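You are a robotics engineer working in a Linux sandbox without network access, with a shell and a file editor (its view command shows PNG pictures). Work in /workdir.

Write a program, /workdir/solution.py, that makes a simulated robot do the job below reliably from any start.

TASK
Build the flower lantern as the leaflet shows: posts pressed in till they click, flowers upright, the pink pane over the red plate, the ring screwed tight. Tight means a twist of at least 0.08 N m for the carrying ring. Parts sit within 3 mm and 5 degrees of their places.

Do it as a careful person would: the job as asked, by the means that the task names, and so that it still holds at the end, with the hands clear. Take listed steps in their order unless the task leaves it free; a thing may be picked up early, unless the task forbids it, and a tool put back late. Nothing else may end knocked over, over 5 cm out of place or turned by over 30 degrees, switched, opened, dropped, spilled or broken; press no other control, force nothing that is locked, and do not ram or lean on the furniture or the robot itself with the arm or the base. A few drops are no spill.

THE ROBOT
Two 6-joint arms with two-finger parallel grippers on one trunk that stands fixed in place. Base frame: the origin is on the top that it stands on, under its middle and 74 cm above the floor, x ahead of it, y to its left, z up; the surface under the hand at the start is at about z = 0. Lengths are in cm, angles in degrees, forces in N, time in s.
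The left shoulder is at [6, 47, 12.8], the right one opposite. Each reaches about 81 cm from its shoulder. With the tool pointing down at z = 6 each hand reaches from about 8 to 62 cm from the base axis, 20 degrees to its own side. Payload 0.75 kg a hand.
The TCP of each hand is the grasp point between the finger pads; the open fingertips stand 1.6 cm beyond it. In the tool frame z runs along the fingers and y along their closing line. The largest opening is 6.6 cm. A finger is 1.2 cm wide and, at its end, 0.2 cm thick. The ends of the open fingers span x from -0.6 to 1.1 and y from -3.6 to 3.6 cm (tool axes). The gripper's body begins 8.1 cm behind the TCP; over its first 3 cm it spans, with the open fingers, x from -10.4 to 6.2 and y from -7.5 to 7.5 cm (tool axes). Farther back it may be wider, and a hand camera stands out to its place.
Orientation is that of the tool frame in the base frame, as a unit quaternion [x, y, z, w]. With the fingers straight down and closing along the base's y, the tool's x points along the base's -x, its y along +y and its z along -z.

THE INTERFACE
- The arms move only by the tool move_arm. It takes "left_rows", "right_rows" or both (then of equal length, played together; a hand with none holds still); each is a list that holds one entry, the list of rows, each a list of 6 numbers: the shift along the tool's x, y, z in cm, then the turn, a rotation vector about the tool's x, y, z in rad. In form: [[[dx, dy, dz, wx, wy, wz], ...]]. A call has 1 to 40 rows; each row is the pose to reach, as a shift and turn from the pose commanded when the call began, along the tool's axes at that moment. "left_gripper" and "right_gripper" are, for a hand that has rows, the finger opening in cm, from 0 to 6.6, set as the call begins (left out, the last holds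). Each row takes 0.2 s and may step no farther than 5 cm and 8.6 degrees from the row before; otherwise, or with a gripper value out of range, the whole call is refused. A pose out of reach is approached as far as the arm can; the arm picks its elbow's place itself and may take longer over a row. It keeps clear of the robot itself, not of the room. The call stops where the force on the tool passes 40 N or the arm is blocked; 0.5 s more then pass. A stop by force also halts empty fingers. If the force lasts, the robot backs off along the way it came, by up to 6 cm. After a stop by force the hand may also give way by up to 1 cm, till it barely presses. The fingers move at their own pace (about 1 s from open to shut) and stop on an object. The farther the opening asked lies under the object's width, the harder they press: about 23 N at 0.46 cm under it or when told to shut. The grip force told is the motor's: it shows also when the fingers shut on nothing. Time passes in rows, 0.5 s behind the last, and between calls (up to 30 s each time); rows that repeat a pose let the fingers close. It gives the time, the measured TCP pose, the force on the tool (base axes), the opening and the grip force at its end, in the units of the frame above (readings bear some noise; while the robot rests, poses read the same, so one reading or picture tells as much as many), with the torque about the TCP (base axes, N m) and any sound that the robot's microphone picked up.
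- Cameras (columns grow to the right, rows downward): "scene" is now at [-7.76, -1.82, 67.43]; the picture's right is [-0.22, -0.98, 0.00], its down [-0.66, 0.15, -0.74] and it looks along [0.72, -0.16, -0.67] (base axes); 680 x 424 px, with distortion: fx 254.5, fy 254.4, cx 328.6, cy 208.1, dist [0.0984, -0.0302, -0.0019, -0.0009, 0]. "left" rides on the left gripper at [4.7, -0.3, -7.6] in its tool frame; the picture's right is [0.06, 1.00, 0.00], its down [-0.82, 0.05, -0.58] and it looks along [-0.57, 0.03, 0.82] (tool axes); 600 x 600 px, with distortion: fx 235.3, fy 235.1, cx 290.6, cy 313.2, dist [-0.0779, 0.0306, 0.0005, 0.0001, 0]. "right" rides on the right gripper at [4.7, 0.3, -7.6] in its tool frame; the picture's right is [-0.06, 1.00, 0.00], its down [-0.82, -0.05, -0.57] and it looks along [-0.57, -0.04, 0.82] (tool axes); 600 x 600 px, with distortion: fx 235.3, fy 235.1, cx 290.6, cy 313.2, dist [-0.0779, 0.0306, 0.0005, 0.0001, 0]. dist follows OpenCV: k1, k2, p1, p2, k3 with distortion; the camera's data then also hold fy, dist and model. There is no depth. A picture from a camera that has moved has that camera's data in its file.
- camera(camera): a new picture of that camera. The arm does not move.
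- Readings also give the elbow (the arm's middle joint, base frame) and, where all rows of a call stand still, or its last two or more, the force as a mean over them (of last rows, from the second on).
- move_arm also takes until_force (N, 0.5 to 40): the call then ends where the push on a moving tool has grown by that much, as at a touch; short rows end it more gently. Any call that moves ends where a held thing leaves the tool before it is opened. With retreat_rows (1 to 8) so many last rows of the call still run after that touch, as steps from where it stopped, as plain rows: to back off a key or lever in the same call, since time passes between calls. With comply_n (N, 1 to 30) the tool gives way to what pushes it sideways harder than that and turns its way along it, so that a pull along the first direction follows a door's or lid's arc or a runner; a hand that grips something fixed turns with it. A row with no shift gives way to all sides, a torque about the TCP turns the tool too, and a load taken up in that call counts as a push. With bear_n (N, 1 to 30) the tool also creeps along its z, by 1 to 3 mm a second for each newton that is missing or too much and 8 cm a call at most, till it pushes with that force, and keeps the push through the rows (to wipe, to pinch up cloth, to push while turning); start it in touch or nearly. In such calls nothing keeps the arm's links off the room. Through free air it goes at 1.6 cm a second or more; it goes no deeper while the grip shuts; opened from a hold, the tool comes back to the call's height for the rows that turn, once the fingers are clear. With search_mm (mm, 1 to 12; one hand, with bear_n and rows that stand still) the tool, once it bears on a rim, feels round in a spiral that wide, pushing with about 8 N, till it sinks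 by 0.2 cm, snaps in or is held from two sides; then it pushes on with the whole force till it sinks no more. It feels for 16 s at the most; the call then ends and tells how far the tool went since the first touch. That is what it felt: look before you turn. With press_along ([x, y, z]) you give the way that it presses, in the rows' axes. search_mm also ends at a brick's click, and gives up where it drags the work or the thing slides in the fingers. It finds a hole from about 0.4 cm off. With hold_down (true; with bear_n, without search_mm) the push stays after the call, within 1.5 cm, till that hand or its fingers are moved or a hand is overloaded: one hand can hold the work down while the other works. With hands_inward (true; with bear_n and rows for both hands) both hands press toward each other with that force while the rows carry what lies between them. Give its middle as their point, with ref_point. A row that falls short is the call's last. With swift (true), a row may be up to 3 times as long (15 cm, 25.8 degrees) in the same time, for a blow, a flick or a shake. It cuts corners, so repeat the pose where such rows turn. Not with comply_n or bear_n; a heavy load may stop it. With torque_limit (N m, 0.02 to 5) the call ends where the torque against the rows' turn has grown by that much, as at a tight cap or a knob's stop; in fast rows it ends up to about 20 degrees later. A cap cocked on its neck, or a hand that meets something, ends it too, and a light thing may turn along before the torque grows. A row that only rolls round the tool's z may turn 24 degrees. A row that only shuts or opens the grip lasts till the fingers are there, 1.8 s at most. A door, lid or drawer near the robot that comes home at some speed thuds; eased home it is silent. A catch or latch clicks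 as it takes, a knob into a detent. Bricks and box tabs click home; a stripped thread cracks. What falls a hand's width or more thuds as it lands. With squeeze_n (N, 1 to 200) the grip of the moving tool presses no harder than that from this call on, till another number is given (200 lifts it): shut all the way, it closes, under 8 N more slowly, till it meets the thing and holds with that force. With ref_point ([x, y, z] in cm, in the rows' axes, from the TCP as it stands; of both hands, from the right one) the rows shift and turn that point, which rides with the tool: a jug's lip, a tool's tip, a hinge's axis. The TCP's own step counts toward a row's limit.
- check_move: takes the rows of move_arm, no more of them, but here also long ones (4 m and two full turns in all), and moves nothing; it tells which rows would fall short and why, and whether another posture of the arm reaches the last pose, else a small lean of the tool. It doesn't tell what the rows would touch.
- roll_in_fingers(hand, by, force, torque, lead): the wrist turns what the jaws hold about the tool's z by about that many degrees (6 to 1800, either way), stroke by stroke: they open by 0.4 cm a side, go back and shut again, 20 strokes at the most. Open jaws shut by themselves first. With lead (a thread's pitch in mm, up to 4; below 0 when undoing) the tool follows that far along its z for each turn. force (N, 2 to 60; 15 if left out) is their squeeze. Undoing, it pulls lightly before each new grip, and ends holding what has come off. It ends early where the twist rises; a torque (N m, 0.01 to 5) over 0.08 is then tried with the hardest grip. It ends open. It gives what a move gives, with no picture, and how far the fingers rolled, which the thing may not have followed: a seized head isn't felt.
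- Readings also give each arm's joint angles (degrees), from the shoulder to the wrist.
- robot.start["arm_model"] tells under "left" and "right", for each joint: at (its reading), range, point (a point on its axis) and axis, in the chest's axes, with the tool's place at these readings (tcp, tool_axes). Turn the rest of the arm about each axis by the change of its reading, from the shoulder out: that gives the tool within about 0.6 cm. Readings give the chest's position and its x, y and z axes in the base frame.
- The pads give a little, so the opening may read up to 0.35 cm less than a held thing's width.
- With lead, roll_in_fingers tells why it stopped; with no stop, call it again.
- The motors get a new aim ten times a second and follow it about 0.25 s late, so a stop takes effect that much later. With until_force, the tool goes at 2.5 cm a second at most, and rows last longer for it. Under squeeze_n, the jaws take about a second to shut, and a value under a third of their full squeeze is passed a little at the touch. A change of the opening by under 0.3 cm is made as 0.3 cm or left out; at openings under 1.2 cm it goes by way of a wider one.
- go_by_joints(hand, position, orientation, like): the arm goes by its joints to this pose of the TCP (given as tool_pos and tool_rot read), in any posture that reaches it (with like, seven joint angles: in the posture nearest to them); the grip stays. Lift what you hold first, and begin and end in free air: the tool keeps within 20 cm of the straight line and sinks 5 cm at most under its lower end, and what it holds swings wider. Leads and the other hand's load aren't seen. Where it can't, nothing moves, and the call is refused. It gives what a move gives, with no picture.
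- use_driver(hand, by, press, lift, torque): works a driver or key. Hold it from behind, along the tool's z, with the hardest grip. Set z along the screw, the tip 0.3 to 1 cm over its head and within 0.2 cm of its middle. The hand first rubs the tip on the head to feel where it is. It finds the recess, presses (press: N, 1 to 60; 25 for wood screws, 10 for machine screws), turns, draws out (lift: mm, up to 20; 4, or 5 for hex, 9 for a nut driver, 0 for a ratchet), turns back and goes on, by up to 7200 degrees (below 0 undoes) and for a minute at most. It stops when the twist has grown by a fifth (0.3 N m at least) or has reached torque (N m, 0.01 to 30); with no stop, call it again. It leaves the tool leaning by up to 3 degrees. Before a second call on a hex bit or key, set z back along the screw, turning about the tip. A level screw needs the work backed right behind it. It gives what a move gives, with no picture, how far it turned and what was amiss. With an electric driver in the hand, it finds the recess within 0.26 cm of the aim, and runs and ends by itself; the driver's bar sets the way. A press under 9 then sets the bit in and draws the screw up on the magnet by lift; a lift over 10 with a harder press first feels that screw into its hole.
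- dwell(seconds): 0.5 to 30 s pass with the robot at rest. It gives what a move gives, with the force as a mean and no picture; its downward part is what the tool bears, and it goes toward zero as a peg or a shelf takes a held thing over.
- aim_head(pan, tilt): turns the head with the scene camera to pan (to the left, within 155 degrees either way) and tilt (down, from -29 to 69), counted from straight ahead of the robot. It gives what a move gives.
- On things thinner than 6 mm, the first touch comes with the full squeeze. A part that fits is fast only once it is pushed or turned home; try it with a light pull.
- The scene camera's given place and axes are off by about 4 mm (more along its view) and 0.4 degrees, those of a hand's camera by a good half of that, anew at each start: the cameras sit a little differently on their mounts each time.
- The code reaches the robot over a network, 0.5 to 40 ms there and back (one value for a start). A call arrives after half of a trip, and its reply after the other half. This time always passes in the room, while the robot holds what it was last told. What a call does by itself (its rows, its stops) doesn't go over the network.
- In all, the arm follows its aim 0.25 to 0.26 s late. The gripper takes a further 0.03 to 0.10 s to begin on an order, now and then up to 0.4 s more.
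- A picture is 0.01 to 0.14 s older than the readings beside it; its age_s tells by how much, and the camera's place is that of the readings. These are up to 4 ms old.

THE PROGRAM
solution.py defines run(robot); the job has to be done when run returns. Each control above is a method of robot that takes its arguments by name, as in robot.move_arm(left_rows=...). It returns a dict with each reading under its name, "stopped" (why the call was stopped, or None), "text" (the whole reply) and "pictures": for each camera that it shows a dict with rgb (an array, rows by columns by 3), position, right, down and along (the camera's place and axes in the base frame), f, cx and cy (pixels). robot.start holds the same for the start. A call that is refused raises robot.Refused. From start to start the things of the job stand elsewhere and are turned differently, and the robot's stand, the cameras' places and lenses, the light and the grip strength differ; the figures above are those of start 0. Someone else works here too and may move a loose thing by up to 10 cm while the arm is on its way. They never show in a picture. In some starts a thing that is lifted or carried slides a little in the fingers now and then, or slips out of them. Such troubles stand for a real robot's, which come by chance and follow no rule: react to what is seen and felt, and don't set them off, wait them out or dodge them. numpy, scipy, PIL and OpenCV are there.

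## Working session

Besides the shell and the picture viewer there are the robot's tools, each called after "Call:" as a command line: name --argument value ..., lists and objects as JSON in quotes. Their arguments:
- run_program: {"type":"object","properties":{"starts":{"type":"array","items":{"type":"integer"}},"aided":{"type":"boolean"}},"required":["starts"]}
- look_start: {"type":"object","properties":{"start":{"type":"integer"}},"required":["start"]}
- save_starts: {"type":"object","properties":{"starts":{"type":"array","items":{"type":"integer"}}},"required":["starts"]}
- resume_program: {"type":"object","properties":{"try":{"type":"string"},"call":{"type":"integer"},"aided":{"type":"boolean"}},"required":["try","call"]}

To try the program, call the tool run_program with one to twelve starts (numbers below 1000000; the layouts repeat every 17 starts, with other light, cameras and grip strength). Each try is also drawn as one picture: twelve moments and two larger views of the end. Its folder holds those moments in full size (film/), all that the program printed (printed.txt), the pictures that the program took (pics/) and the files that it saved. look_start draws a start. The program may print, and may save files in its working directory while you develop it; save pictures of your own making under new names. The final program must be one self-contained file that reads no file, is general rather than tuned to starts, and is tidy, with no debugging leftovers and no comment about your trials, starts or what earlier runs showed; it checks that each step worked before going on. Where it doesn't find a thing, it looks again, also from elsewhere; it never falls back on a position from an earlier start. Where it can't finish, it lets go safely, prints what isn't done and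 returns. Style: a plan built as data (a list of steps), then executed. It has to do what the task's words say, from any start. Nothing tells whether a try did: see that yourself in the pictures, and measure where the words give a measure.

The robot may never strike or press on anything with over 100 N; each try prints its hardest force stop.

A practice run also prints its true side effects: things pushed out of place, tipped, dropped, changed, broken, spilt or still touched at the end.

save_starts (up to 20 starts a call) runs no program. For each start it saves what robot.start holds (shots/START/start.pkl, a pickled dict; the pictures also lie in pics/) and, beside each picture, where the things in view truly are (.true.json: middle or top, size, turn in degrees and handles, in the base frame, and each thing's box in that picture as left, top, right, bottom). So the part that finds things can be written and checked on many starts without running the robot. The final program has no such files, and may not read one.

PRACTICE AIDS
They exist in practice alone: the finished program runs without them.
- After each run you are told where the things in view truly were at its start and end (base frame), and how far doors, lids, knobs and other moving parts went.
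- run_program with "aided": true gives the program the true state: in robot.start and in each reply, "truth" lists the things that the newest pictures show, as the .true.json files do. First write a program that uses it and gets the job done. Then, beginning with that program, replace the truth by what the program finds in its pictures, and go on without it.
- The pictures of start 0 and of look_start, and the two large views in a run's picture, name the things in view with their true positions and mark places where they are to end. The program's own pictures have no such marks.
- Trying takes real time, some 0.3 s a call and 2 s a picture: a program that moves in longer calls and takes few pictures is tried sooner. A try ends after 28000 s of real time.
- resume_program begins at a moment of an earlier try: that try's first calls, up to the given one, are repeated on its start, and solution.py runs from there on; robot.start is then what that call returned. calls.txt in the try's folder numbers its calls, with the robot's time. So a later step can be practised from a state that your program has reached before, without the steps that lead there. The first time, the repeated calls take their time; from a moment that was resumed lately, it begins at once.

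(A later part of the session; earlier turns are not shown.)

```bash
cd /workdir; cat src/a_geom.py src/b_shapes.py src/c_vision.py
```

```text
"""Builds the flower lantern: light, posts, panes, roof and ring, in the leaflet's order.

Every part is found by fitting its shape to the pictures.  Both arms are first calibrated on
the lantern base; the right hand then does the fitting, and the left hand brings it what lies
out of its reach.  Lengths are in cm, angles in degrees, poses are 4 x 4 matrices.
"""
import collections
import functools
import itertools

import cv2
import numpy as np
from scipy.ndimage import gaussian_filter1d
from scipy.optimize import least_squares
from scipy.spatial import ConvexHull
from scipy.spatial.transform import Rotation

# ---------------------------------------------------------------------------------- geometry

ORIGIN = np.zeros(3)
X, Y, Z = np.eye(3)


def rot(vector):
    return cv2.Rodrigues(np.radians(np.asarray(vector, float)))[0]


def rotvec(R):
    return np.degrees(Rotation.from_matrix(R[:3, :3]).as_rotvec())


def pose(place=(0, 0, 0), R=np.eye(3)):
    T = np.eye(4)
    T[:3, :3], T[:3, 3] = R, place
    return T


def spin(degrees, axis=Z):
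    return pose(R=rot(degrees * axis))


def inverse(T):
    return pose(-T[:3, :3].T @ T[:3, 3], T[:3, :3].T)


def apply(T, points):
    return np.asarray(points, float) @ T[:3, :3].T + T[:3, 3]


def raised(T, height):
    return pose(height * Z) @ T


def nudged(T, twist):
    """T shifted, and turned about its own origin, along the base axes."""
    return pose(T[:3, 3] + twist[:3], rot(twist[3:]) @ T[:3, :3])


def offset(T, origin):
    """The twist that nudges origin into T."""
    return np.r_[T[:3, 3] - origin[:3, 3], rotvec(T[:3, :3] @ origin[:3, :3].T)]


def norm(vector):
    return np.linalg.norm(vector, axis=-1)


def unit(vector):
    return vector / (norm(vector)[..., None] + 1e-12)


def bearing(vector):
    return np.degrees(np.arctan2(vector[1], vector[0]))


def wrap(angle, period=360):
    return (angle + period / 2) % period - period / 2


def lean(T):
    return np.degrees(np.arccos(np.clip(T[2, 2], -1, 1)))


def upright(T):
    """T with its z axis set vertical."""
    return pose(T[:3, 3], rot(lean(T) * unit(np.cross(T[:3, 2], Z))) @ T[:3, :3])


def nearest(T, like, period=90):
    """T spun about its own z by whole periods, so that it is turned most like another pose."""
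    return T @ spin(period * round(bearing(T[:3, :3].T @ like[:3, 0]) / period))


def tool(place, heading, tilt=0., roll=0.):
    """A hand's pose; its fingers lean by tilt from straight down toward heading."""
    return pose(place, rot(heading * Z) @ rot((180 - tilt) * Y) @ rot(roll * Z))


# ------------------------------------------------------------------------------------ shapes


def outline(half_x, half_y, z, x=0., y=0.):
    return np.array([[x + i * half_x, y + j * half_y, z]
                     for i, j in ((1, 1), (-1, 1), (-1, -1), (1, -1))])


def circle(radius, z, count=24):
    angles = np.arange(count) * 2 * np.pi / count
    return np.c_[radius * np.cos(angles), radius * np.sin(angles), np.full(count, z)]


def block(half_x, half_y, bottom, top, x=0., y=0.):
    return np.r_[outline(half_x, half_y, bottom, x, y), outline(half_x, half_y, top, x, y)]


def disc(radius, bottom, top, count=24):
    return np.r_[circle(radius, bottom, count), circle(radius, top, count)]


def fourfold(points):
    return [apply(spin(90 * k), points) for k in range(4)]


def edge_points(a, b, normals, widths):
    """Rows of point, step to the next, both faces' normals and their widths along an edge."""
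    count = int(np.ceil(4 * norm(b - a) ** .7))
    points = a + np.outer((np.arange(count) + .5) / count, b - a)
    return np.c_[points, np.tile(np.r_[(b - a) / count, normals[0], normals[1], widths], (count, 1))]


def rim(points):
    return [(a, b, Z) for a, b in zip(points, np.roll(points, 1, 0))]


class Shape:
    """Convex solids of one colour, and marks on their faces: lines as (start, end, normal).

    fair is the least support in a picture that counts as showing the shape.
    """

    def __init__(self, colour, solids, marks=(), fair=.42):
        self.colour, self.fair = colour, fair
        self.solids = solids
        hulls = [ConvexHull(solid) for solid in solids]
        planes = [np.unique(hull.equations.round(4), axis=0) for hull in hulls]
        most = max(map(len, planes))
        self.planes = np.array([np.resize(p, (most, 4)) for p in planes])
        self.corners = np.vstack(solids)
        self.middle = (self.corners.min(0) + self.corners.max(0)) / 2
        self.radius = norm(self.corners - self.middle).max()
        cloud = np.random.default_rng(0).uniform(self.corners.min(0), self.corners.max(0), (2000, 3))
        self.inner = cloud[self.distance(cloud) < 0][:48]
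        edges = np.vstack([edge for hull in hulls for edge in self._edges(hull)])
        points, n1, n2 = edges[:, :3], edges[:, 6:9], edges[:, 9:12]
        seam = np.any([self.distance(points + .03 * a - .01 * b) < 0
                       for a, b in ((n1, n2), (n2, n1))], axis=0)
        self.edges = np.vstack([edges[~seam]] + [edge_points(a, b, (n, n), (1, 1)) for a, b, n in marks])

    @staticmethod
    def _edges(hull):
        for i, corner in np.ndindex(hull.neighbors.shape):
            j = hull.neighbors[i, corner]
            planes = hull.equations[[i, j]]
            if i < j and planes[0, :3] @ planes[1, :3] < .9999:
                a, b = hull.points[np.delete(hull.simplices[i], corner)]
                reach = norm(np.cross(hull.points - a, unit(b - a)))
                widths = [reach[abs(hull.points @ p[:3] + p[3]) < 1e-3].max() for p in planes]
                yield edge_points(a, b, planes[:, :3], widths)

    def distance(self, points):
        """About how far points lie outside the shape."""
        return (self.planes[..., :3] @ points.T + self.planes[..., 3:]).max(1).min(0)

    def hit(self, origin, rays):
        """The multiple of each ray at which it enters the shape."""
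        slope = self.planes[..., :3] @ rays.T + 1e-12
        steps = -(self.planes[..., :3] @ origin + self.planes[..., 3])[..., None] / slope
        enter = np.where(slope < 0, steps, -np.inf).max(1)
        leave = np.where(slope > 0, steps, np.inf).min(1)
        return np.where((enter < leave) & (enter > 0), enter, np.inf).min(0)


def hoop(radius, thickness, height, count):
    """The pieces of a ring that stands in the x-z plane."""
    section = circle(thickness, 0, 8) + radius * X
    cuts = [apply(spin(360 * k / count, Y), section) + height * Z for k in range(count + 1)]
    return [np.r_[a, b] for a, b in zip(cuts, cuts[1:])]


BASE_TOP, POST_TOP, SOCKET, SOCKET_FLOOR, WELL_FLOOR = 2.4, 13.9, 4.7, 1.2, 1.
BASE = Shape('wood', [block(6.8, 6.8, 0, BASE_TOP)],
             sum(map(rim, fourfold(outline(.62, .62, BASE_TOP, SOCKET, SOCKET))), rim(circle(2, BASE_TOP))))
LIGHT = Shape('white', [disc(1.9, 0, 3), np.r_[circle(.2, 3, 8), circle(.47, 3.7, 8), circle(.08, 5, 8)]])
POST = Shape('white', [block(.46, .46, 1.2, 12.65)] + fourfold(
    np.r_[block(.33, .33, 1.2, 12.2, .57, .57), outline(.185, .185, 12.7, .565, .565)]),
    [mark for y in (-.24, .24) for mark in fourfold([[.9, y, 1.2], [.9, y, 12.2], X])], .52)
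PANES = {colour: Shape(colour, [block(4.2, .185, 0, 11.2)])
         for colour in ('blue', 'yellow', 'green', 'pink')}
ROOF = Shape('teal', [block(6.6, 6.6, 0, .75),
                      np.r_[block(6.8, 6.8, .75, 1.27), outline(1.6, 1.6, 3.85)],
                      block(1.6, 1.6, 3.85, 5.95), disc(.3, 5.95, 6.7, 12)], fair=.36)
RING = Shape('gold', [np.r_[disc(.88, 0, .88, 12), circle(.35, 1.28, 12)]] + hoop(1.42, .29, 2.55, 16), fair=.32)
HOLDERS = {POST: Shape('table', [block(5.2, 5.2, -1.1, -.2), block(2.5, 2.5, -.2, 1.2)]),
           **dict.fromkeys(PANES.values(), Shape('table', [block(3.7, .9, 0, 2)]))}
FINGER = Shape('dark', [np.r_[outline(.55, .1, 1.6, 0, .15), outline(2.9, .7, -5.5, 0, 1.4)],
                        block(2.2, 1.6, -8.1, -3.8, 0, 2.3)])
PALM = Shape('dark', [block(3, 7.5, -15, -8.1), block(1.6, 2, -11, -7, 4.6),
                      block(3.7, 4, -15, -9, -6.7), block(3, 3.5, -22, -15)])
LIMB = Shape('dark', [block(2.5, 3, -3, 30)])


class Body:
    """A shape at a pose, which may ride with a carrier: an arm or another body."""

    def __init__(self, shape, T):
        self.shape, self.local, self.carrier = shape, T, None
        self.seat = None        # the pose on the base at which a hand has left it

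    @property
    def T(self):
        return self.carrier.T @ self.local if self.carrier else self.local

    @T.setter
    def T(self, T):
        self.local = inverse(self.carrier.T) @ T if self.carrier else T

    def ride(self, carrier):
        T, self.carrier = self.T, carrier
        self.T = T

    @property
    def middle(self):
        return apply(self.T, self.shape.middle)

    @property
    def bottom(self):
        return apply(self.T, self.shape.corners)[:, 2].min()

    @property
    def points(self):
        return apply(self.T, self.shape.edges[::2, :3])

    def distance(self, points):
        return self.shape.distance(apply(inverse(self.T), points))

    def gap(self, other, enough=3.):
        """About how far two bodies are apart, or enough if they are farther."""
        if max(a.distance(b.middle[None])[0] - b.shape.radius
               for a, b in ((self, other), (other, self))) > enough:
            return enough
        return min(enough, self.distance(other.points).min(), other.distance(self.points).min())


def hand_bodies(T, gap):
    return [Body(PALM, T)] + [Body(FINGER, T @ spin(turn) @ pose(gap / 2 * Y)) for turn in (0, 180)]


# ------------------------------------------------------------------------------------ vision

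# Log ratios of red and blue to green, counted from those of the table top.
COLOURS = {
    'table': [(0, 0), (.04, -.06)], 'wood': [(.16, -.22), (.25, -.33)], 'white': [(-.11, .13)],
    'blue': [(-.4, .44), (-.28, .36)], 'green': [(-.41, -.16), (-.3, -.12)], 'teal': [(-.56, .23)],
    'pink': [(.2, .33), (.28, .28)], 'red': [(.8, .15)],
    'yellow': [(0, -.7), (.03, -.45)], 'gold': [(0, -.7), (.15, -.65)],
}
VIVID = 'blue', 'green', 'teal', 'pink', 'yellow'   # colours that no light or mirroring hides
TABLE = (28, -52), (66, 52)     # the corners of the part of the table that the hands can work on


def grid(low, high, step):
    return np.stack(np.meshgrid(*map(np.arange, low, high, (step, step)), [0.], indexing='ij'), -1)[:, :, 0]


def camera_pose(picture):
    axes = np.array([picture['right'], picture['down'], picture['along']], float).T
    return pose(picture['position'], Rotation.from_matrix(axes).as_matrix())


class View:
    """A picture freed of lens distortion, with its camera's pose."""

    def __init__(self, picture):
        self.f = np.array([picture['f'], picture.get('fy', picture['f'])])
        self.centre = np.array([picture['cx'], picture['cy']])
        lens = np.c_[np.diag(self.f), self.centre]
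        lens = np.r_[lens, [Z]]
        self.centre = self.centre + 20
        flat = np.r_[np.c_[np.diag(self.f), self.centre], [Z]]
        rgb = np.asarray(picture['rgb'])
        self.size = np.array(rgb.shape[1::-1]) + 40
        maps = cv2.initUndistortRectifyMap(lens, np.array(picture.get('dist', [0.] * 5), float),
                                           None, flat, tuple(self.size), cv2.CV_32FC1)
        self.rgb = cv2.remap(rgb, *maps, cv2.INTER_CUBIC, borderMode=cv2.BORDER_REPLICATE)
        self.valid = ((maps[0] > 2) & (maps[0] < rgb.shape[1] - 3)
                      & (maps[1] > 2) & (maps[1] < rgb.shape[0] - 3))
        self.brightness = np.max(cv2.split(self.rgb), 0).astype(np.float32)
        self.T = camera_pose(picture)
        self.tint = np.zeros(2)
        self.hands = []
        self.shares, self.chamfers = {}, {}

    def project(self, points):
        local = apply(inverse(self.T), points)
        return local[..., :2] / np.maximum(local[..., 2:], .3) * self.f + self.centre

    def rays(self, pixels):
        return np.c_[(pixels - self.centre) / self.f, np.ones(len(pixels))] @ self.T[:3, :3].T

    def at(self, image, pixels):
        """The image's values at pixels; zero outside it."""
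        x, y = np.moveaxis(pixels.round().astype(int), -1, 0)
        inside = (x >= 0) & (x < self.size[0]) & (y >= 0) & (y < self.size[1])
        values = image[y * inside, x * inside]
        return values * inside.reshape(inside.shape + (1,) * (image.ndim - 2))

    def chroma(self):
        log = np.log(cv2.GaussianBlur(self.rgb.astype(np.float32), (0, 0), .6) + 4)
        return log[..., ::2] - log[..., 1:2]

    def table_tint(self):
        """The commonest chroma where the table top should be."""
        pixels = self.project(grid(*TABLE, .5).reshape(-1, 3))
        chroma = self.at(self.chroma(), pixels[self.at(self.valid & (self.brightness > 70), pixels)])
        tint = np.median(chroma, 0)
        for spread in (.15, .1, .07):
            tint = np.median(chroma[norm(chroma - tint) < spread], 0)
        return tint

    def share(self, colour):
        """How surely each pixel is of this colour, from 0 to 1."""
        if colour not in self.shares:
            self.shares[colour] = self._share(colour)
        return self.shares[colour]

    def _share(self, colour):
        red, blue = cv2.split(self.chroma() - self.tint.astype(np.float32))

        def distance(samples):
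            return functools.reduce(np.minimum, (cv2.magnitude(red - r, blue - b) for r, b in samples))

        own = COLOURS[colour]
        others = [s for samples in COLOURS.values() if not set(samples) & set(own) for s in samples]
        lead = distance(others) - distance(own)
        bright = np.clip((self.brightness - (70 if colour == 'white' else 35)) / 20, 0, 1)
        return np.clip(.5 + 6 * lead, 0, 1) * bright * self.valid

    def chamfer(self, colour=None):
        """For 16 directions, how far each pixel is from an edge across it: any, or one at which a colour ends."""
        if colour not in self.chamfers:
            rgb = cv2.GaussianBlur(self.rgb, (0, 0), .8)
            y, x = np.nonzero(cv2.Canny(rgb, 16, 32, L2gradient=True) * self.valid)

            def gradient(image):
                return np.stack([cv2.Sobel(image, cv2.CV_32F, k, 1 - k)[y, x] for k in (1, 0)], -1)

            slopes, ways = gradient(rgb), circle(1, 0, 16)[:, :2]
            chosen = abs(ways @ unit(slopes[np.arange(len(x)), norm(slopes).argmax(1)]).T) > .94
            if colour:
                chosen &= ways @ gradient(cv2.GaussianBlur(self.share(colour), (0, 0), 1.5)).T < -.4
            blank = np.ones((16, *self.valid.shape), np.uint8)
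            blank[:, y, x] = ~chosen
            self.chamfers[colour] = np.array([cv2.distanceTransform(mask, cv2.DIST_L1, 3, dstType=cv2.CV_8U)
                                              for mask in blank])
        return self.chamfers[colour]

    def silhouette(self, bodies, corner=(0, 0), size=None):
        mask = np.zeros(tuple(self.size if size is None else size)[::-1], np.uint8)
        for body in bodies:
            if (body.middle - self.T[:3, 3]) @ self.T[:3, 2] < 0:
                continue
            pixels = ((self.project(apply(body.T, body.shape.corners)) - corner) * 8).astype(np.int32)
            for part in np.split(pixels, np.cumsum([len(s) for s in body.shape.solids])[:-1]):
                cv2.fillConvexPoly(mask, cv2.convexHull(part), 1, cv2.LINE_8, 3)
        return mask

    def cover(self, body):
        """The logarithm of how much of its colour a body's silhouette takes in, if that colour stands out."""
        colour = body.shape.colour
        return np.log((self.silhouette([body]) * self.share(colour)).sum() + 50) if colour in (*VIVID, 'gold') else 0.

    def cast(self, pixels, bodies):
        """The depth and the colour of the nearest body at each pixel."""
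        eye, rays = self.T[:3, 3], self.rays(pixels)
        ways, depth, colour = unit(rays), np.full(len(rays), np.inf), np.full(len(rays), '', object)
        for body in bodies:
            toward = body.middle - eye
            near = np.flatnonzero(toward @ toward - (ways @ toward) ** 2 < body.shape.radius ** 2)
            if len(near):
                local = inverse(body.T)
                hit = body.shape.hit(apply(local, eye), rays[near] @ local[:3, :3].T)
                nearer = hit < depth[near]
                depth[near[nearer]], colour[near[nearer]] = hit[nearer], body.shape.colour
        return depth, colour


class Outline:
    """The edges of one body that one view should show, and where the picture has them."""

    def __init__(self, view, body, scene):
        self.view, self.body = view, body
        edges, R = body.shape.edges, body.T[:3, :3]
        points = apply(body.T, edges[:, :3])
        eye = view.T[:3, 3] - points
        depth = -eye @ view.T[:3, 2]
        n1, n2 = edges[:, 6:9] @ R.T, edges[:, 9:12] @ R.T
        facing = np.c_[(n1 * unit(eye)).sum(1), (n2 * unit(eye)).sum(1)]
        width = facing * edges[:, 12:] * view.f[0] / norm(eye)[:, None]
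        bend = (n1 * n2).sum(1)
        contour = facing.prod(1) < 0
        crease = (width.min(1) > 3) & ((bend < .68) | (bend > .9999))
        pixels = view.project(points)
        along = view.project(points + .01 * edges[:, 3:6] @ R.T) - pixels
        across = unit(along) @ [[0, -1], [1, 0]]
        outward = view.project(points + .01 * (n1 + n2)) - pixels
        across *= np.where((outward * across).sum(1) < 0, -1, 1)[:, None]
        keep = np.flatnonzero((contour | crease) & (depth > 1.5) & view.at(view.valid, pixels))
        keep = keep[view.cast(pixels[keep], [body])[0] > depth[keep] - .15]
        inside, outside = (pixels[keep] + side * across[keep] for side in (-3, 3))
        others = [b for b in scene if b is not body] + view.hands
        near, colour = (a.reshape(2, -1) for a in view.cast(np.r_[inside, outside], others))
        free = ((near > depth[keep] - .3) & ((colour != 'dark') | (near > depth[keep] + 3))).all(0)
        alike = (colour[1] == body.shape.colour) | (view.cast(outside, [body])[0] < near[1])
        self.border = (contour[keep] & ~alike)[free]
        keep = keep[free]
        self.local, self.across = edges[keep, :3], across[keep]
        self.weight = np.minimum(1, norm(along[keep]) * 100 / 4)
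        self.share = view.share(body.shape.colour)

    def search(self, reach):
        """Looks for the likeliest edge within reach pixels across each expected one."""
        self.found = self.view.project(apply(self.body.T, self.local))
        self.seen = np.zeros(len(self.found), bool)
        if not len(self.found):
            return
        steps = np.arange(-reach - 2.5, reach + 2.6, .5)
        line = self.found[:, None] + steps[:, None] * self.across[:, None]

        def profile(image):
            rows = [(line + k * self.across[:, None, ::-1] * [1, -1]).astype(np.float32)
                    for k in (-1, 0, 1)]
            return np.mean([cv2.remap(image, row, None, cv2.INTER_CUBIC) for row in rows], axis=0)

        slope = norm(gaussian_filter1d(profile(self.view.rgb), 1.4, axis=1, order=1))
        share = profile(self.share)
        drop = np.roll(share, 4, 1) - np.roll(share, -4, 1)
        merit = np.sqrt(slope) * np.where(self.border[:, None], .1 + np.clip(drop, 0, 1), 1)
        merit *= (slope >= np.roll(slope, 1, 1)) & (slope >= np.roll(slope, -1, 1))
        merit *= np.exp(-.5 * (steps / reach) ** 2) * (abs(steps) <= reach)
        rows, best = np.arange(len(line)), np.clip(merit.argmax(1), 1, len(steps) - 2)
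        a, b, c = (slope[rows, best + k] for k in (-1, 0, 1))
        shift = steps[best] + .25 * np.clip((a - c) / (a - 2 * b + c - 1e-9), -1, 1)
        self.found = self.found + shift[:, None] * self.across
        self.seen = (merit[rows, best] > 0) & (b > 1.3) & self.view.at(self.view.valid, self.found)

    def errors(self):
        """The edges' points, their errors in pixels, and those errors' gradients per cm."""
        points = apply(self.body.T, self.local)
        pixels = self.view.project(points)
        gradient = [((self.view.project(points + .01 * axis) - pixels) * self.across).sum(1) * 100
                    for axis in (X, Y, Z)]
        return points, ((pixels - self.found) * self.across).sum(1), np.transpose(gradient)

    def support(self):
        """The weight of the edges that the picture bears out by their place and colour, and that of all."""
        points, error, _ = self.errors()
        inside, outside = (self.view.at(self.share, self.view.project(points) + side * self.across)
                           for side in (-2, 2.5))
        lacking = 1 - (inside - self.border * outside).clip(0)
        credit = np.exp(-error ** 2) * (1 - (.85 if self.body.shape.colour in VIVID else .4) * lacking)
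        return np.array([self.weight @ (self.seen * credit), self.weight.sum()])


def fit(views, bodies, scene, slack, reaches=(9, 7, 5, 3, 2, 2)):
    """Moves bodies and views till their edges meet those in the pictures.

    slack maps what may move, carriers first, to the doubt in its pose: shifts and turns along
    the base axes.  Returns the share of the bodies' edges that the pictures bear out.
    """
    movers = list(slack)
    priors = [mover.T for mover in movers]
    stiffness = np.concatenate([np.asarray(slack[mover], float) ** -2 for mover in movers])
    scene = list(scene) + [body for body in bodies if body not in scene]
    for index, reach in enumerate(reaches):
        if index == 0 or (index == len(reaches) - 2 and reaches[0] > 3):
            outlines = [Outline(view, body, scene) for view in views for body in bodies]
        for edges in outlines:
            edges.search(reach)
        for scale in (reach * .7, reach * .5, reach * .35):
            matrix = np.diag(stiffness)
            pull = stiffness * np.concatenate([offset(m.T, T) for m, T in zip(movers, priors)])
            for edges in outlines:
                points, error, gradient = edges.errors()
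                weight = edges.weight * edges.seen / (1 + (error / scale) ** 2) ** 2 / scale ** 2
                rows = np.zeros((len(points), len(stiffness)))
                own = edges.body if edges.body in slack else edges.body.carrier
                for mover, sign in ((own, 1), (edges.view, -1)):
                    if mover in slack:
                        k = 6 * movers.index(mover)
                        turn = np.radians(np.cross(points - mover.T[:3, 3], gradient))
                        rows[:, k:k + 6] = sign * np.c_[gradient, turn]
                matrix += rows.T * weight @ rows
                pull += rows.T * weight @ error
            twists = np.linalg.solve(matrix, -pull).reshape(-1, 6)
            for mover, T in [(m, nudged(m.T, twist)) for m, twist in zip(movers, twists)]:
                mover.T = T
    good, count = sum(edges.support() for edges in outlines)
    return good / max(count, 12)


class Hunt:
    """Searches far and wide for the twists of a body that lay its marks' edges onto those in some views."""

    def __init__(self, views, marks, scene, body):
        self.random = np.random.default_rng(0)
        outlines = [Outline(view, mark, scene + marks) for view in views for mark in marks]
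        total = sum(edges.weight.sum() for edges in outlines)
        self.samples, slopes = [], []
        for edges in outlines:
            keep = self.random.random(len(edges.weight)) * total < 200 * edges.weight
            points, across = apply(edges.body.T, edges.local[keep]), edges.across[keep]
            pixels = edges.view.project(points)
            motion = np.array([edges.view.project(apply(nudged(body.T, twist) @ inverse(body.T), points)) - pixels
                               for twist in np.eye(6) / 100]) * 100
            way = np.round(np.arctan2(across[:, 1], across[:, 0]) * 8 / np.pi).astype(int) % 16
            self.samples.append((edges, pixels, motion, way, edges.border[keep]))
            slopes.append((motion * across).sum(-1))
        slopes = np.hstack(slopes)
        self.count = max(1, slopes.shape[1])
        self.metric = slopes @ slopes.T / self.count    # the mean square of the pixels that a twist moves edges by

    def rate(self, twists, blur, doubt):
        score, credit = -.002 * norm(twists / doubt) ** 2, .5 / (1 + (np.arange(256) / blur) ** 2) / self.count
        for edges, pixels, motion, way, border in self.samples:
            view = edges.view
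            x, y = ((pixels[:, k] + .5 + twists @ motion[..., k]).astype(int).clip(0, view.size[k] - 1)
                    for k in (0, 1))
            index = (way * view.size[1] + y) * view.size[0] + x
            plain = view.chamfer().take(index)
            tinted = np.where(border, view.chamfer(edges.body.shape.colour).take(index), plain)
            score += (credit[plain] + credit[tinted]).sum(-1)
        return score

    def leaders(self, twists, scores, count, apart):
        """The best twists that differ by so many pixels."""
        best, twists = [], twists[np.argsort(-scores)]
        while len(twists) and len(best) < count:
            best.append(twists[0])
            twists = twists[((twists - best[-1]) @ self.metric * (twists - best[-1])).sum(1) > apart ** 2]
        return np.array(best)

    def twists(self, doubt, count):
        twists = self.random.normal(size=(3000, 6)) * doubt * self.random.uniform(.3, 1.7, (3000, 1))
        twists = self.leaders(twists, self.rate(twists, 5, doubt), 16, 3)
        for blur in (5, 4, 3, 3, 2, 2, 1.5, 1.2):
            spread = np.linalg.inv(self.metric / (blur / 3) ** 2 + np.diag((doubt / 2) ** -2))
            steps = self.random.multivariate_normal(np.zeros(6), spread, 50) * np.linspace(0, 1, 50)[:, None] ** .5
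            scores = self.rate(twists[:, None] + steps, blur, doubt)
            twists = twists + steps[scores.argmax(1)]
        return self.leaders(twists, scores.max(1), count, 1.5)
```

```bash
cd /workdir; cat src/d_seek.py src/e_arm.py
```

```text
class Matcher:
    """Rates poses of a shape by how well its silhouette covers its colour in some views.

    Bodies of the scene that may hide it, which for a shape known to be near a place are
    those before that place, do not count against a pose.
    """

    def __init__(self, views, shape, scene, near=None):
        self.views, self.shape, self.votes = views, shape, []
        alike = [body for body in scene if set(COLOURS[body.shape.colour]) & set(COLOURS[shape.colour])]
        for view in views:
            eye = view.T[:3, 3]
            before = [body for body in scene if body.shape is not BASE
                      and (near is None or norm(body.middle - eye) < norm(near - eye))]
            blind, hidden = (cv2.dilate(view.silhouette(bodies), np.ones((3, 3), np.uint8))
                             for bodies in (view.hands + alike, before))
            votes = (2 * view.share(shape.colour) - 1) * view.valid * (1 - blind)
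            self.votes.append(np.where(hidden, votes.clip(0), votes))

    def _patches(self, T):
        body = Body(self.shape, T)
        for view, votes in zip(self.views, self.votes):
            pixels = view.project(apply(T, self.shape.corners))
            low = np.clip(pixels.min(0) - 8, 0, view.size).astype(int)
            high = np.clip(pixels.max(0) + 8, 0, view.size).astype(int)
            if (high > low).all():
                yield (view.silhouette([body], low, high - low), votes[low[1]:high[1], low[0]:high[0]],
                       norm(body.middle - view.T[:3, 3]))

    def score(self, T):
        return sum(float((mask * votes).sum()) * distance for mask, votes, distance in self._patches(T))

    def overlap(self, T):
        """Silhouette and colour in common, as a share of both together."""
        common, union = 0., 0.
        for mask, votes, distance in self._patches(T):
            around = cv2.dilate(mask, np.ones((13, 13), np.uint8))
            common += distance * (mask * (votes > 0)).sum()
            union += distance * ((around * (votes > 0)).sum() + (mask * (votes < 0)).sum())
        return common / max(union, 1000)

    def climb(self, T):
        """Improves T by shifts and turns on the table."""
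        frame, best = pose(apply(T, self.shape.middle)), self.score(T)
        for scale in (1, .5):
            steps = [step for k in (scale, -scale) for step in (pose(.3 * k * X), pose(.3 * k * Y), spin(5 * k))]
            for _ in range(6):
                before = best
                for step in steps:
                    trial = frame @ step @ inverse(frame) @ T
                    score = self.score(trial)
                    if score > best:
                        T, best = trial, score
                if best == before:
                    break
        return T

    def merit(self, T, shifts):
        """A quick rating of T under many shifts at once."""
        inner = apply(T, self.shape.inner) + shifts[..., None, :]
        return sum(view.at(votes, view.project(inner)).clip(-.4).mean(-1)
                   for view, votes in zip(self.views, self.votes))


def resting(shape, heights, tilt, turns):
    """Poses of a shape that rests at these heights, with its middle over the origin."""
    poses = [spin(turn) @ spin(tilt, X) @ pose(-shape.middle) for turn in turns]
    return [raised(T, height - apply(T, shape.corners)[:, 2].min()) for height in heights for T in poses]


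BOARD = .9      # the height of the racks' boards
RESTS = {
    BASE: resting(BASE, [0], 0, range(0, 90, 10)),
    LIGHT: resting(LIGHT, [0, BOARD], 0, [0]) + resting(LIGHT, [0], 24, range(0, 360, 45)),
    POST: resting(POST, [2.3], 0, range(0, 90, 15)),
    ROOF: resting(ROOF, [BOARD, 0], 0, range(0, 90, 10)),
    RING: (resting(RING, [BOARD, 0], 101, range(0, 360, 20)) + resting(RING, [BOARD, 0], 0, range(0, 180, 20))),
    **{pane: resting(pane, [BOARD], 0, range(90, 270, 10)) for pane in PANES.values()}}
LOOSE = np.array([2., 2., 1., 4., 4., 10.])     # the doubt in a pose that is only roughly known
RESTING = np.array([1., 1., .15, 2., 2., 10.])  # the same for a thing that rests as it should
WOBBLE = np.array([.15, .15, .15, .2, .2, .2])   # the same for a camera


def study(views, guess, scene):
    """A body as it rests near a guess, and by how much the views bear that out better than chance would."""
    def rated(T):
        body, places = Body(shape, T), [view.T for view in views]
        fit(views, [body], scene, {body: RESTING}, (5, 3, 2))
        overlap = matcher.overlap(body.T)
        support = fit(views, [body], scene, dict.fromkeys(views, WOBBLE), (3, 2))
        for view, T in zip(views, places):
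            view.T = T
        return body, .7 * support + .3 * overlap - (.26 if shape.colour in VIVID else .42)

    shape, place = guess.shape, guess.middle
    matcher = Matcher(views, shape, scene, place)
    results = [rated(guess.T)]
    if results[0][1] < .27 + .15 * (shape.colour in VIVID):
        shifts = grid(place[:2] - 2.4, place[:2] + 2.5, .3).reshape(-1, 3)
        starts = [pose(shifts[matcher.merit(rest, shifts).argmax()]) @ rest for rest in RESTS[shape]]
        for start in sorted(starts, key=matcher.score)[-4:] if len(starts) > 10 else starts:
            results.append(rated(matcher.climb(start)))
    return max(results, key=lambda result: result[1])


def seek(views, shape, scene):
    """The likeliest body of a shape on the table that is not in the scene yet, or None."""
    matcher = Matcher(views, shape, scene)
    rest, places = RESTS[shape][0], grid(*TABLE, min(1., shape.radius / 8))
    merit = cv2.GaussianBlur(matcher.merit(rest, places), (0, 0), .7)
    peaks = (merit == cv2.dilate(merit, np.ones((7, 7), np.uint8))) & (merit > merit.max() - 2)
    guesses = [Body(shape, pose(place) @ rest) for place in places[peaks][np.argsort(-merit[peaks])[:12]]]
    parts = [body for body in scene if body.shape in RESTS]
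    guesses = [guess for guess in guesses if all(part.distance(guess.middle[None])[0] > 1 for part in parts)]
    best = None, 0
    for guess in sorted(guesses, key=lambda guess: -matcher.overlap(guess.T))[:3]:
        body, trust = study(views, guess, scene)
        if trust > best[1] and all(body.gap(part) > -.3 for part in parts):
            best = body, trust
        if best[1] > .13:
            break
    return best[0]
# -------------------------------------------------------------------------------------- arms

SHOULDERS = {'left': np.array([6., 47., 12.8]), 'right': np.array([6., -47., 12.8])}
UPPER_ARM, FOREARM, HAND = np.array([6., 0., 30.]), 30., 20.
LOWEST, HIGHEST = np.array([-150, -95, 28, -160, 12, -165]), np.array([150, 66, 165, 160, 119, 165])
SAG = np.array([0, -1., -.45, 0, 0, 0])         # command less joint angle, without friction
PLAY = np.array([.12, .8, .3, .15, .1, .15])    # what friction adds to that while a joint moves
GIVE = np.array([0, .125, .143])                # degrees per N, for each cm that a degree lowers the hand
WAIST, SHOULDER, ELBOW, _, _, WRIST = np.eye(6)
OPEN = 6.6


class Trouble(Exception):
    """A step did not go as it should."""


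def require(condition, otherwise):
    if not condition:
        raise Trouble(otherwise)


def links(side, q):
    """The poses of the upper arm, the forearm and the tool at these joint angles."""
    upper = pose(SHOULDERS[side], rot(q[0] * Z) @ rot(q[1] * Y))
    fore = upper @ pose(UPPER_ARM, rot(q[2] * Y))
    wrist = fore @ pose(FOREARM * Z, rot(q[3] * Z) @ rot(q[4] * Y) @ rot(q[5] * Z))
    return upper, fore, wrist @ pose(HAND * Z)


def joints(side, T):
    """The joint angles for a tool pose, elbow up; the arm is stretched if it falls short."""
    wrist = T[:3, 3] - HAND * T[:3, 2] - SHOULDERS[side]
    upper, crook = norm(UPPER_ARM), np.arctan2(UPPER_ARM[0], UPPER_ARM[2])
    bend = np.arccos(np.clip((wrist @ wrist - upper ** 2 - FOREARM ** 2) / (2 * upper * FOREARM), -1, 1))
    rise = (np.arctan2(norm(wrist[:2]), wrist[2])
            - np.arctan2(FOREARM * np.sin(bend), upper + FOREARM * np.cos(bend)))
    M = (rot(bearing(wrist) * Z) @ rot(np.degrees(rise + bend) * Y)).T @ T[:3, :3]
    return np.r_[bearing(wrist), np.degrees([
        rise - crook, bend + crook, np.arctan2(M[1, 2], M[0, 2]),
        np.arccos(np.clip(M[2, 2], -1, 1)), np.arctan2(M[2, 1], -M[2, 0])])]


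def read_pose(reply, side):
    return pose(reply[side + '_tool_pos'], Rotation.from_quat(reply[side + '_tool_rot']).as_matrix())


def between(a, b, step):
    """Even steps from a, which is left out, to b."""
    count = max(1, int(np.ceil(np.max(abs(b - a) / step))))
    return [a + (b - a) * (k + 1) / count for k in range(count)]


class Arm:
    """Knows where its hand truly is, and moves it in spite of the soft joints.

    q holds the joint angles as read and command those last ordered.  error is what the
    calibration finds: an offset for each joint, a shift of the arm, and a twist of the camera
    on its mount.  load is the body in the fingers.
    """

    def __init__(self, robot, side):
        self.robot, self.side = robot, side
        self.mount = inverse(read_pose(robot.start, side)) @ camera_pose(robot.start['pictures'][side])
        self.error = np.zeros(15)
        self.load, self.grip, self.clicked = None, None, False
        self.note(robot.start)
        self.command = self.q + SAG

    def note(self, reply):
        self.reply = reply
        self.clicked |= any(sound in str(reply.get('heard')) for sound in ('snap', 'click'))
        self.gap = reply[self.side + '_finger_gap']
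        self.q = joints(self.side, read_pose(reply, self.side))

    def frames(self, q):
        return [pose(self.error[6:9]) @ T for T in links(self.side, q + self.error[:6])]

    @property
    def T(self):
        return self.frames(self.q)[2]

    @property
    def wind(self):
        """How far the command is wound up against each joint."""
        return self.command - SAG - self.q

    def camera(self, q):
        return self.frames(q)[2] @ self.mount @ pose(self.error[9:12], rot(self.error[12:]))

    def solve(self, T):
        return joints(self.side, pose(-self.error[6:9]) @ T) - self.error[:6]

    def strain(self, T):
        """Zero for a pose well within reach, 1 at its limit, and infinite beyond."""
        q = self.solve(T)
        room = np.min(np.minimum(q - LOWEST, HIGHEST - q) / [20, 10, 30, 30, 15, 30])
        return max(0., 1 - room) if room > 0 else np.inf

    def bodies(self, q, gap):
        upper, fore, hand = self.frames(q)
        return hand_bodies(hand, gap) + [Body(LIMB, upper), Body(LIMB, fore)]

    def hold(self, body):
        if self.load and self.load.carrier is self:
            self.load.ride(None)
        self.load = body
        if body:
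            body.ride(self)

    def bringing(self, T):
        """The tool's pose that puts the load at T."""
        return T @ inverse(self.load.local)

    def send(self, commands, **options):
        """Runs through joint commands, in rows that are short enough."""
        path = [self.command]
        for command in commands:
            step = offset(links(self.side, command)[2], links(self.side, path[-1])[2])
            count = int(max(norm(step[:3]) / 4, norm(step[3:]) / 7)) + 1
            path += list(np.linspace(path[-1], command, count + 1)[1:])
        for first in range(1, len(path), 40):
            part = path[first:first + 40]
            origin = inverse(links(self.side, self.command)[2])
            steps = [origin @ links(self.side, command)[2] for command in part]
            rows = [np.r_[T[:3, 3], np.radians(rotvec(T))].tolist() for T in steps]
            self.note(self.robot.move_arm(**{self.side + '_rows': [rows]}, **options))
            self.command = self.q.copy() if self.reply['stopped'] else part[-1]
            if self.load and self.gap < .1:
                self.hold(None)
                raise Trouble('the part has slipped from the fingers')
            if self.reply['stopped']:
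                return require('torque_limit' in options, f'the {self.side} arm was stopped: {self.reply["stopped"]}')

    def follow(self, path, free=True, **options):
        """Runs through joint angles, leading each joint by its friction."""
        last = self.q
        lead = self.wind.clip(-PLAY, PLAY)
        commands, run = [], np.zeros(6)
        for q in path:
            lead = np.where(abs(q - last) > .02, PLAY * np.sign(q - last), lead)
            run = np.where(run * (q - last) < 0, 0, run) + q - last
            commands.append(q + SAG + lead)
            last = q
        self.send(commands, **options)
        if free:
            self.command = self.q + SAG + np.where(abs(run) > 1.5, lead, self.wind.clip(-PLAY, PLAY))

    def slide(self, *poses, step=1.5, **options):
        """Moves the hand along straight lines."""
        self.follow([self.solve(nudged(a, twist)) for a, b in zip((self.T, *poses), poses)
                     for twist in between(np.zeros(6), offset(b, a), np.repeat([step, 3 * step], 3))], **options)

    def settle(self, T, within=.15):
        """Slides to a pose in free air, and makes up for what the hand falls short."""
        for _ in range(4):
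            self.slide(T)
            if norm(self.T[:3, 3] - T[:3, 3]) < within:
                break

    def fingers(self, opening, squeeze=200):
        if opening:
            self.hold(None)
        self.send([self.command], **{self.side + '_gripper': opening, 'squeeze_n': squeeze})

    def roll(self, angle, step=7, **options):
        """Turns the hand about its own axis; gives the torque that then resists a clockwise turn."""
        goal = self.command + angle * WRIST
        self.send(between(self.command, goal, step) + [goal] * 2, **options)
        return -read_pose(self.reply, self.side)[:3, 2] @ self.reply[self.side + '_wrist_torque']

    def gains(self, point):
        """Where a point of the load or the empty hand is, and how a degree of waist, shoulder and elbow moves it."""
        local = apply(self.load.local, point) if self.load else point
        place = apply(self.T, local)
        return place, np.transpose([apply(self.frames(self.q + axis)[2], local) - place
                                    for axis in (WAIST, SHOULDER, ELBOW)])

    def urged(self, turns):
        """The command that takes up the friction of waist, shoulder and elbow and adds these turns."""
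        turns = np.r_[turns, 0, 0, 0]
        way = np.sign(turns)
        return self.command + way * np.maximum(PLAY - way * self.wind, 0) + turns

    def aim(self, point, target, within):
        """Works waist and elbow till the shoulder alone would swing a point of the load onto target.

        The wrist's joints, which move in jerks, are left alone.
        """
        last = np.zeros(3)
        for _ in range(6):
            place, gains = self.gains(point)
            turns = np.linalg.solve(gains, target - place)
            print('    aim', turns * norm(gains.T), self.wind[:3])  #dbg
            turns *= (abs(turns) * norm(gains.T) > within) * [.7, 0, .7]
            if not turns.any():
                return
            onward = turns * last > 0
            self.send([self.urged(turns * ~onward) + np.r_[turns * onward, 0, 0, 0]])
            last = np.where(turns, turns, last)

    def dip(self, point, height):
        """Swings a point of the load down toward a height by the shoulder; gives the height it reaches."""
        place, gains = self.gains(point)
        slack = self.wind * (WAIST + ELBOW)
        goal = self.urged([0, (height - place[2]) / gains[2, 1], 0]) - slack
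        self.send([self.command - slack] + between(self.command - slack, goal, .25))
        return self.gains(point)[0][2]

    def press(self, force):
        """Pushes down harder and harder, up to a force or till something clicks; it may sink by 1 cm, but not stray."""
        start, held, steps = self.T, self.q, int(np.ceil(force / 4))
        drops = [start[2, 3] - self.frames(held + axis)[2][2, 3] for axis in (WAIST, SHOULDER, ELBOW)]
        turns = force / steps * GIVE * drops
        self.send([self.urged(turns)])
        for _ in range(steps - 1):
            print('    press', self.T[:3, 3] - start[:3, 3], self.reply[self.side + '_contact_force'], self.wind)  #dbg
            if self.clicked:
                break
            sunk = self.solve(raised(start, np.clip(self.T[2, 3] - start[2, 3], -1, 0)))
            self.send([self.command + sunk - held + .7 * (sunk - self.q) + np.r_[turns, 0, 0, 0]])
            held = sunk

    def relax(self):
        self.send([self.q + SAG])
```

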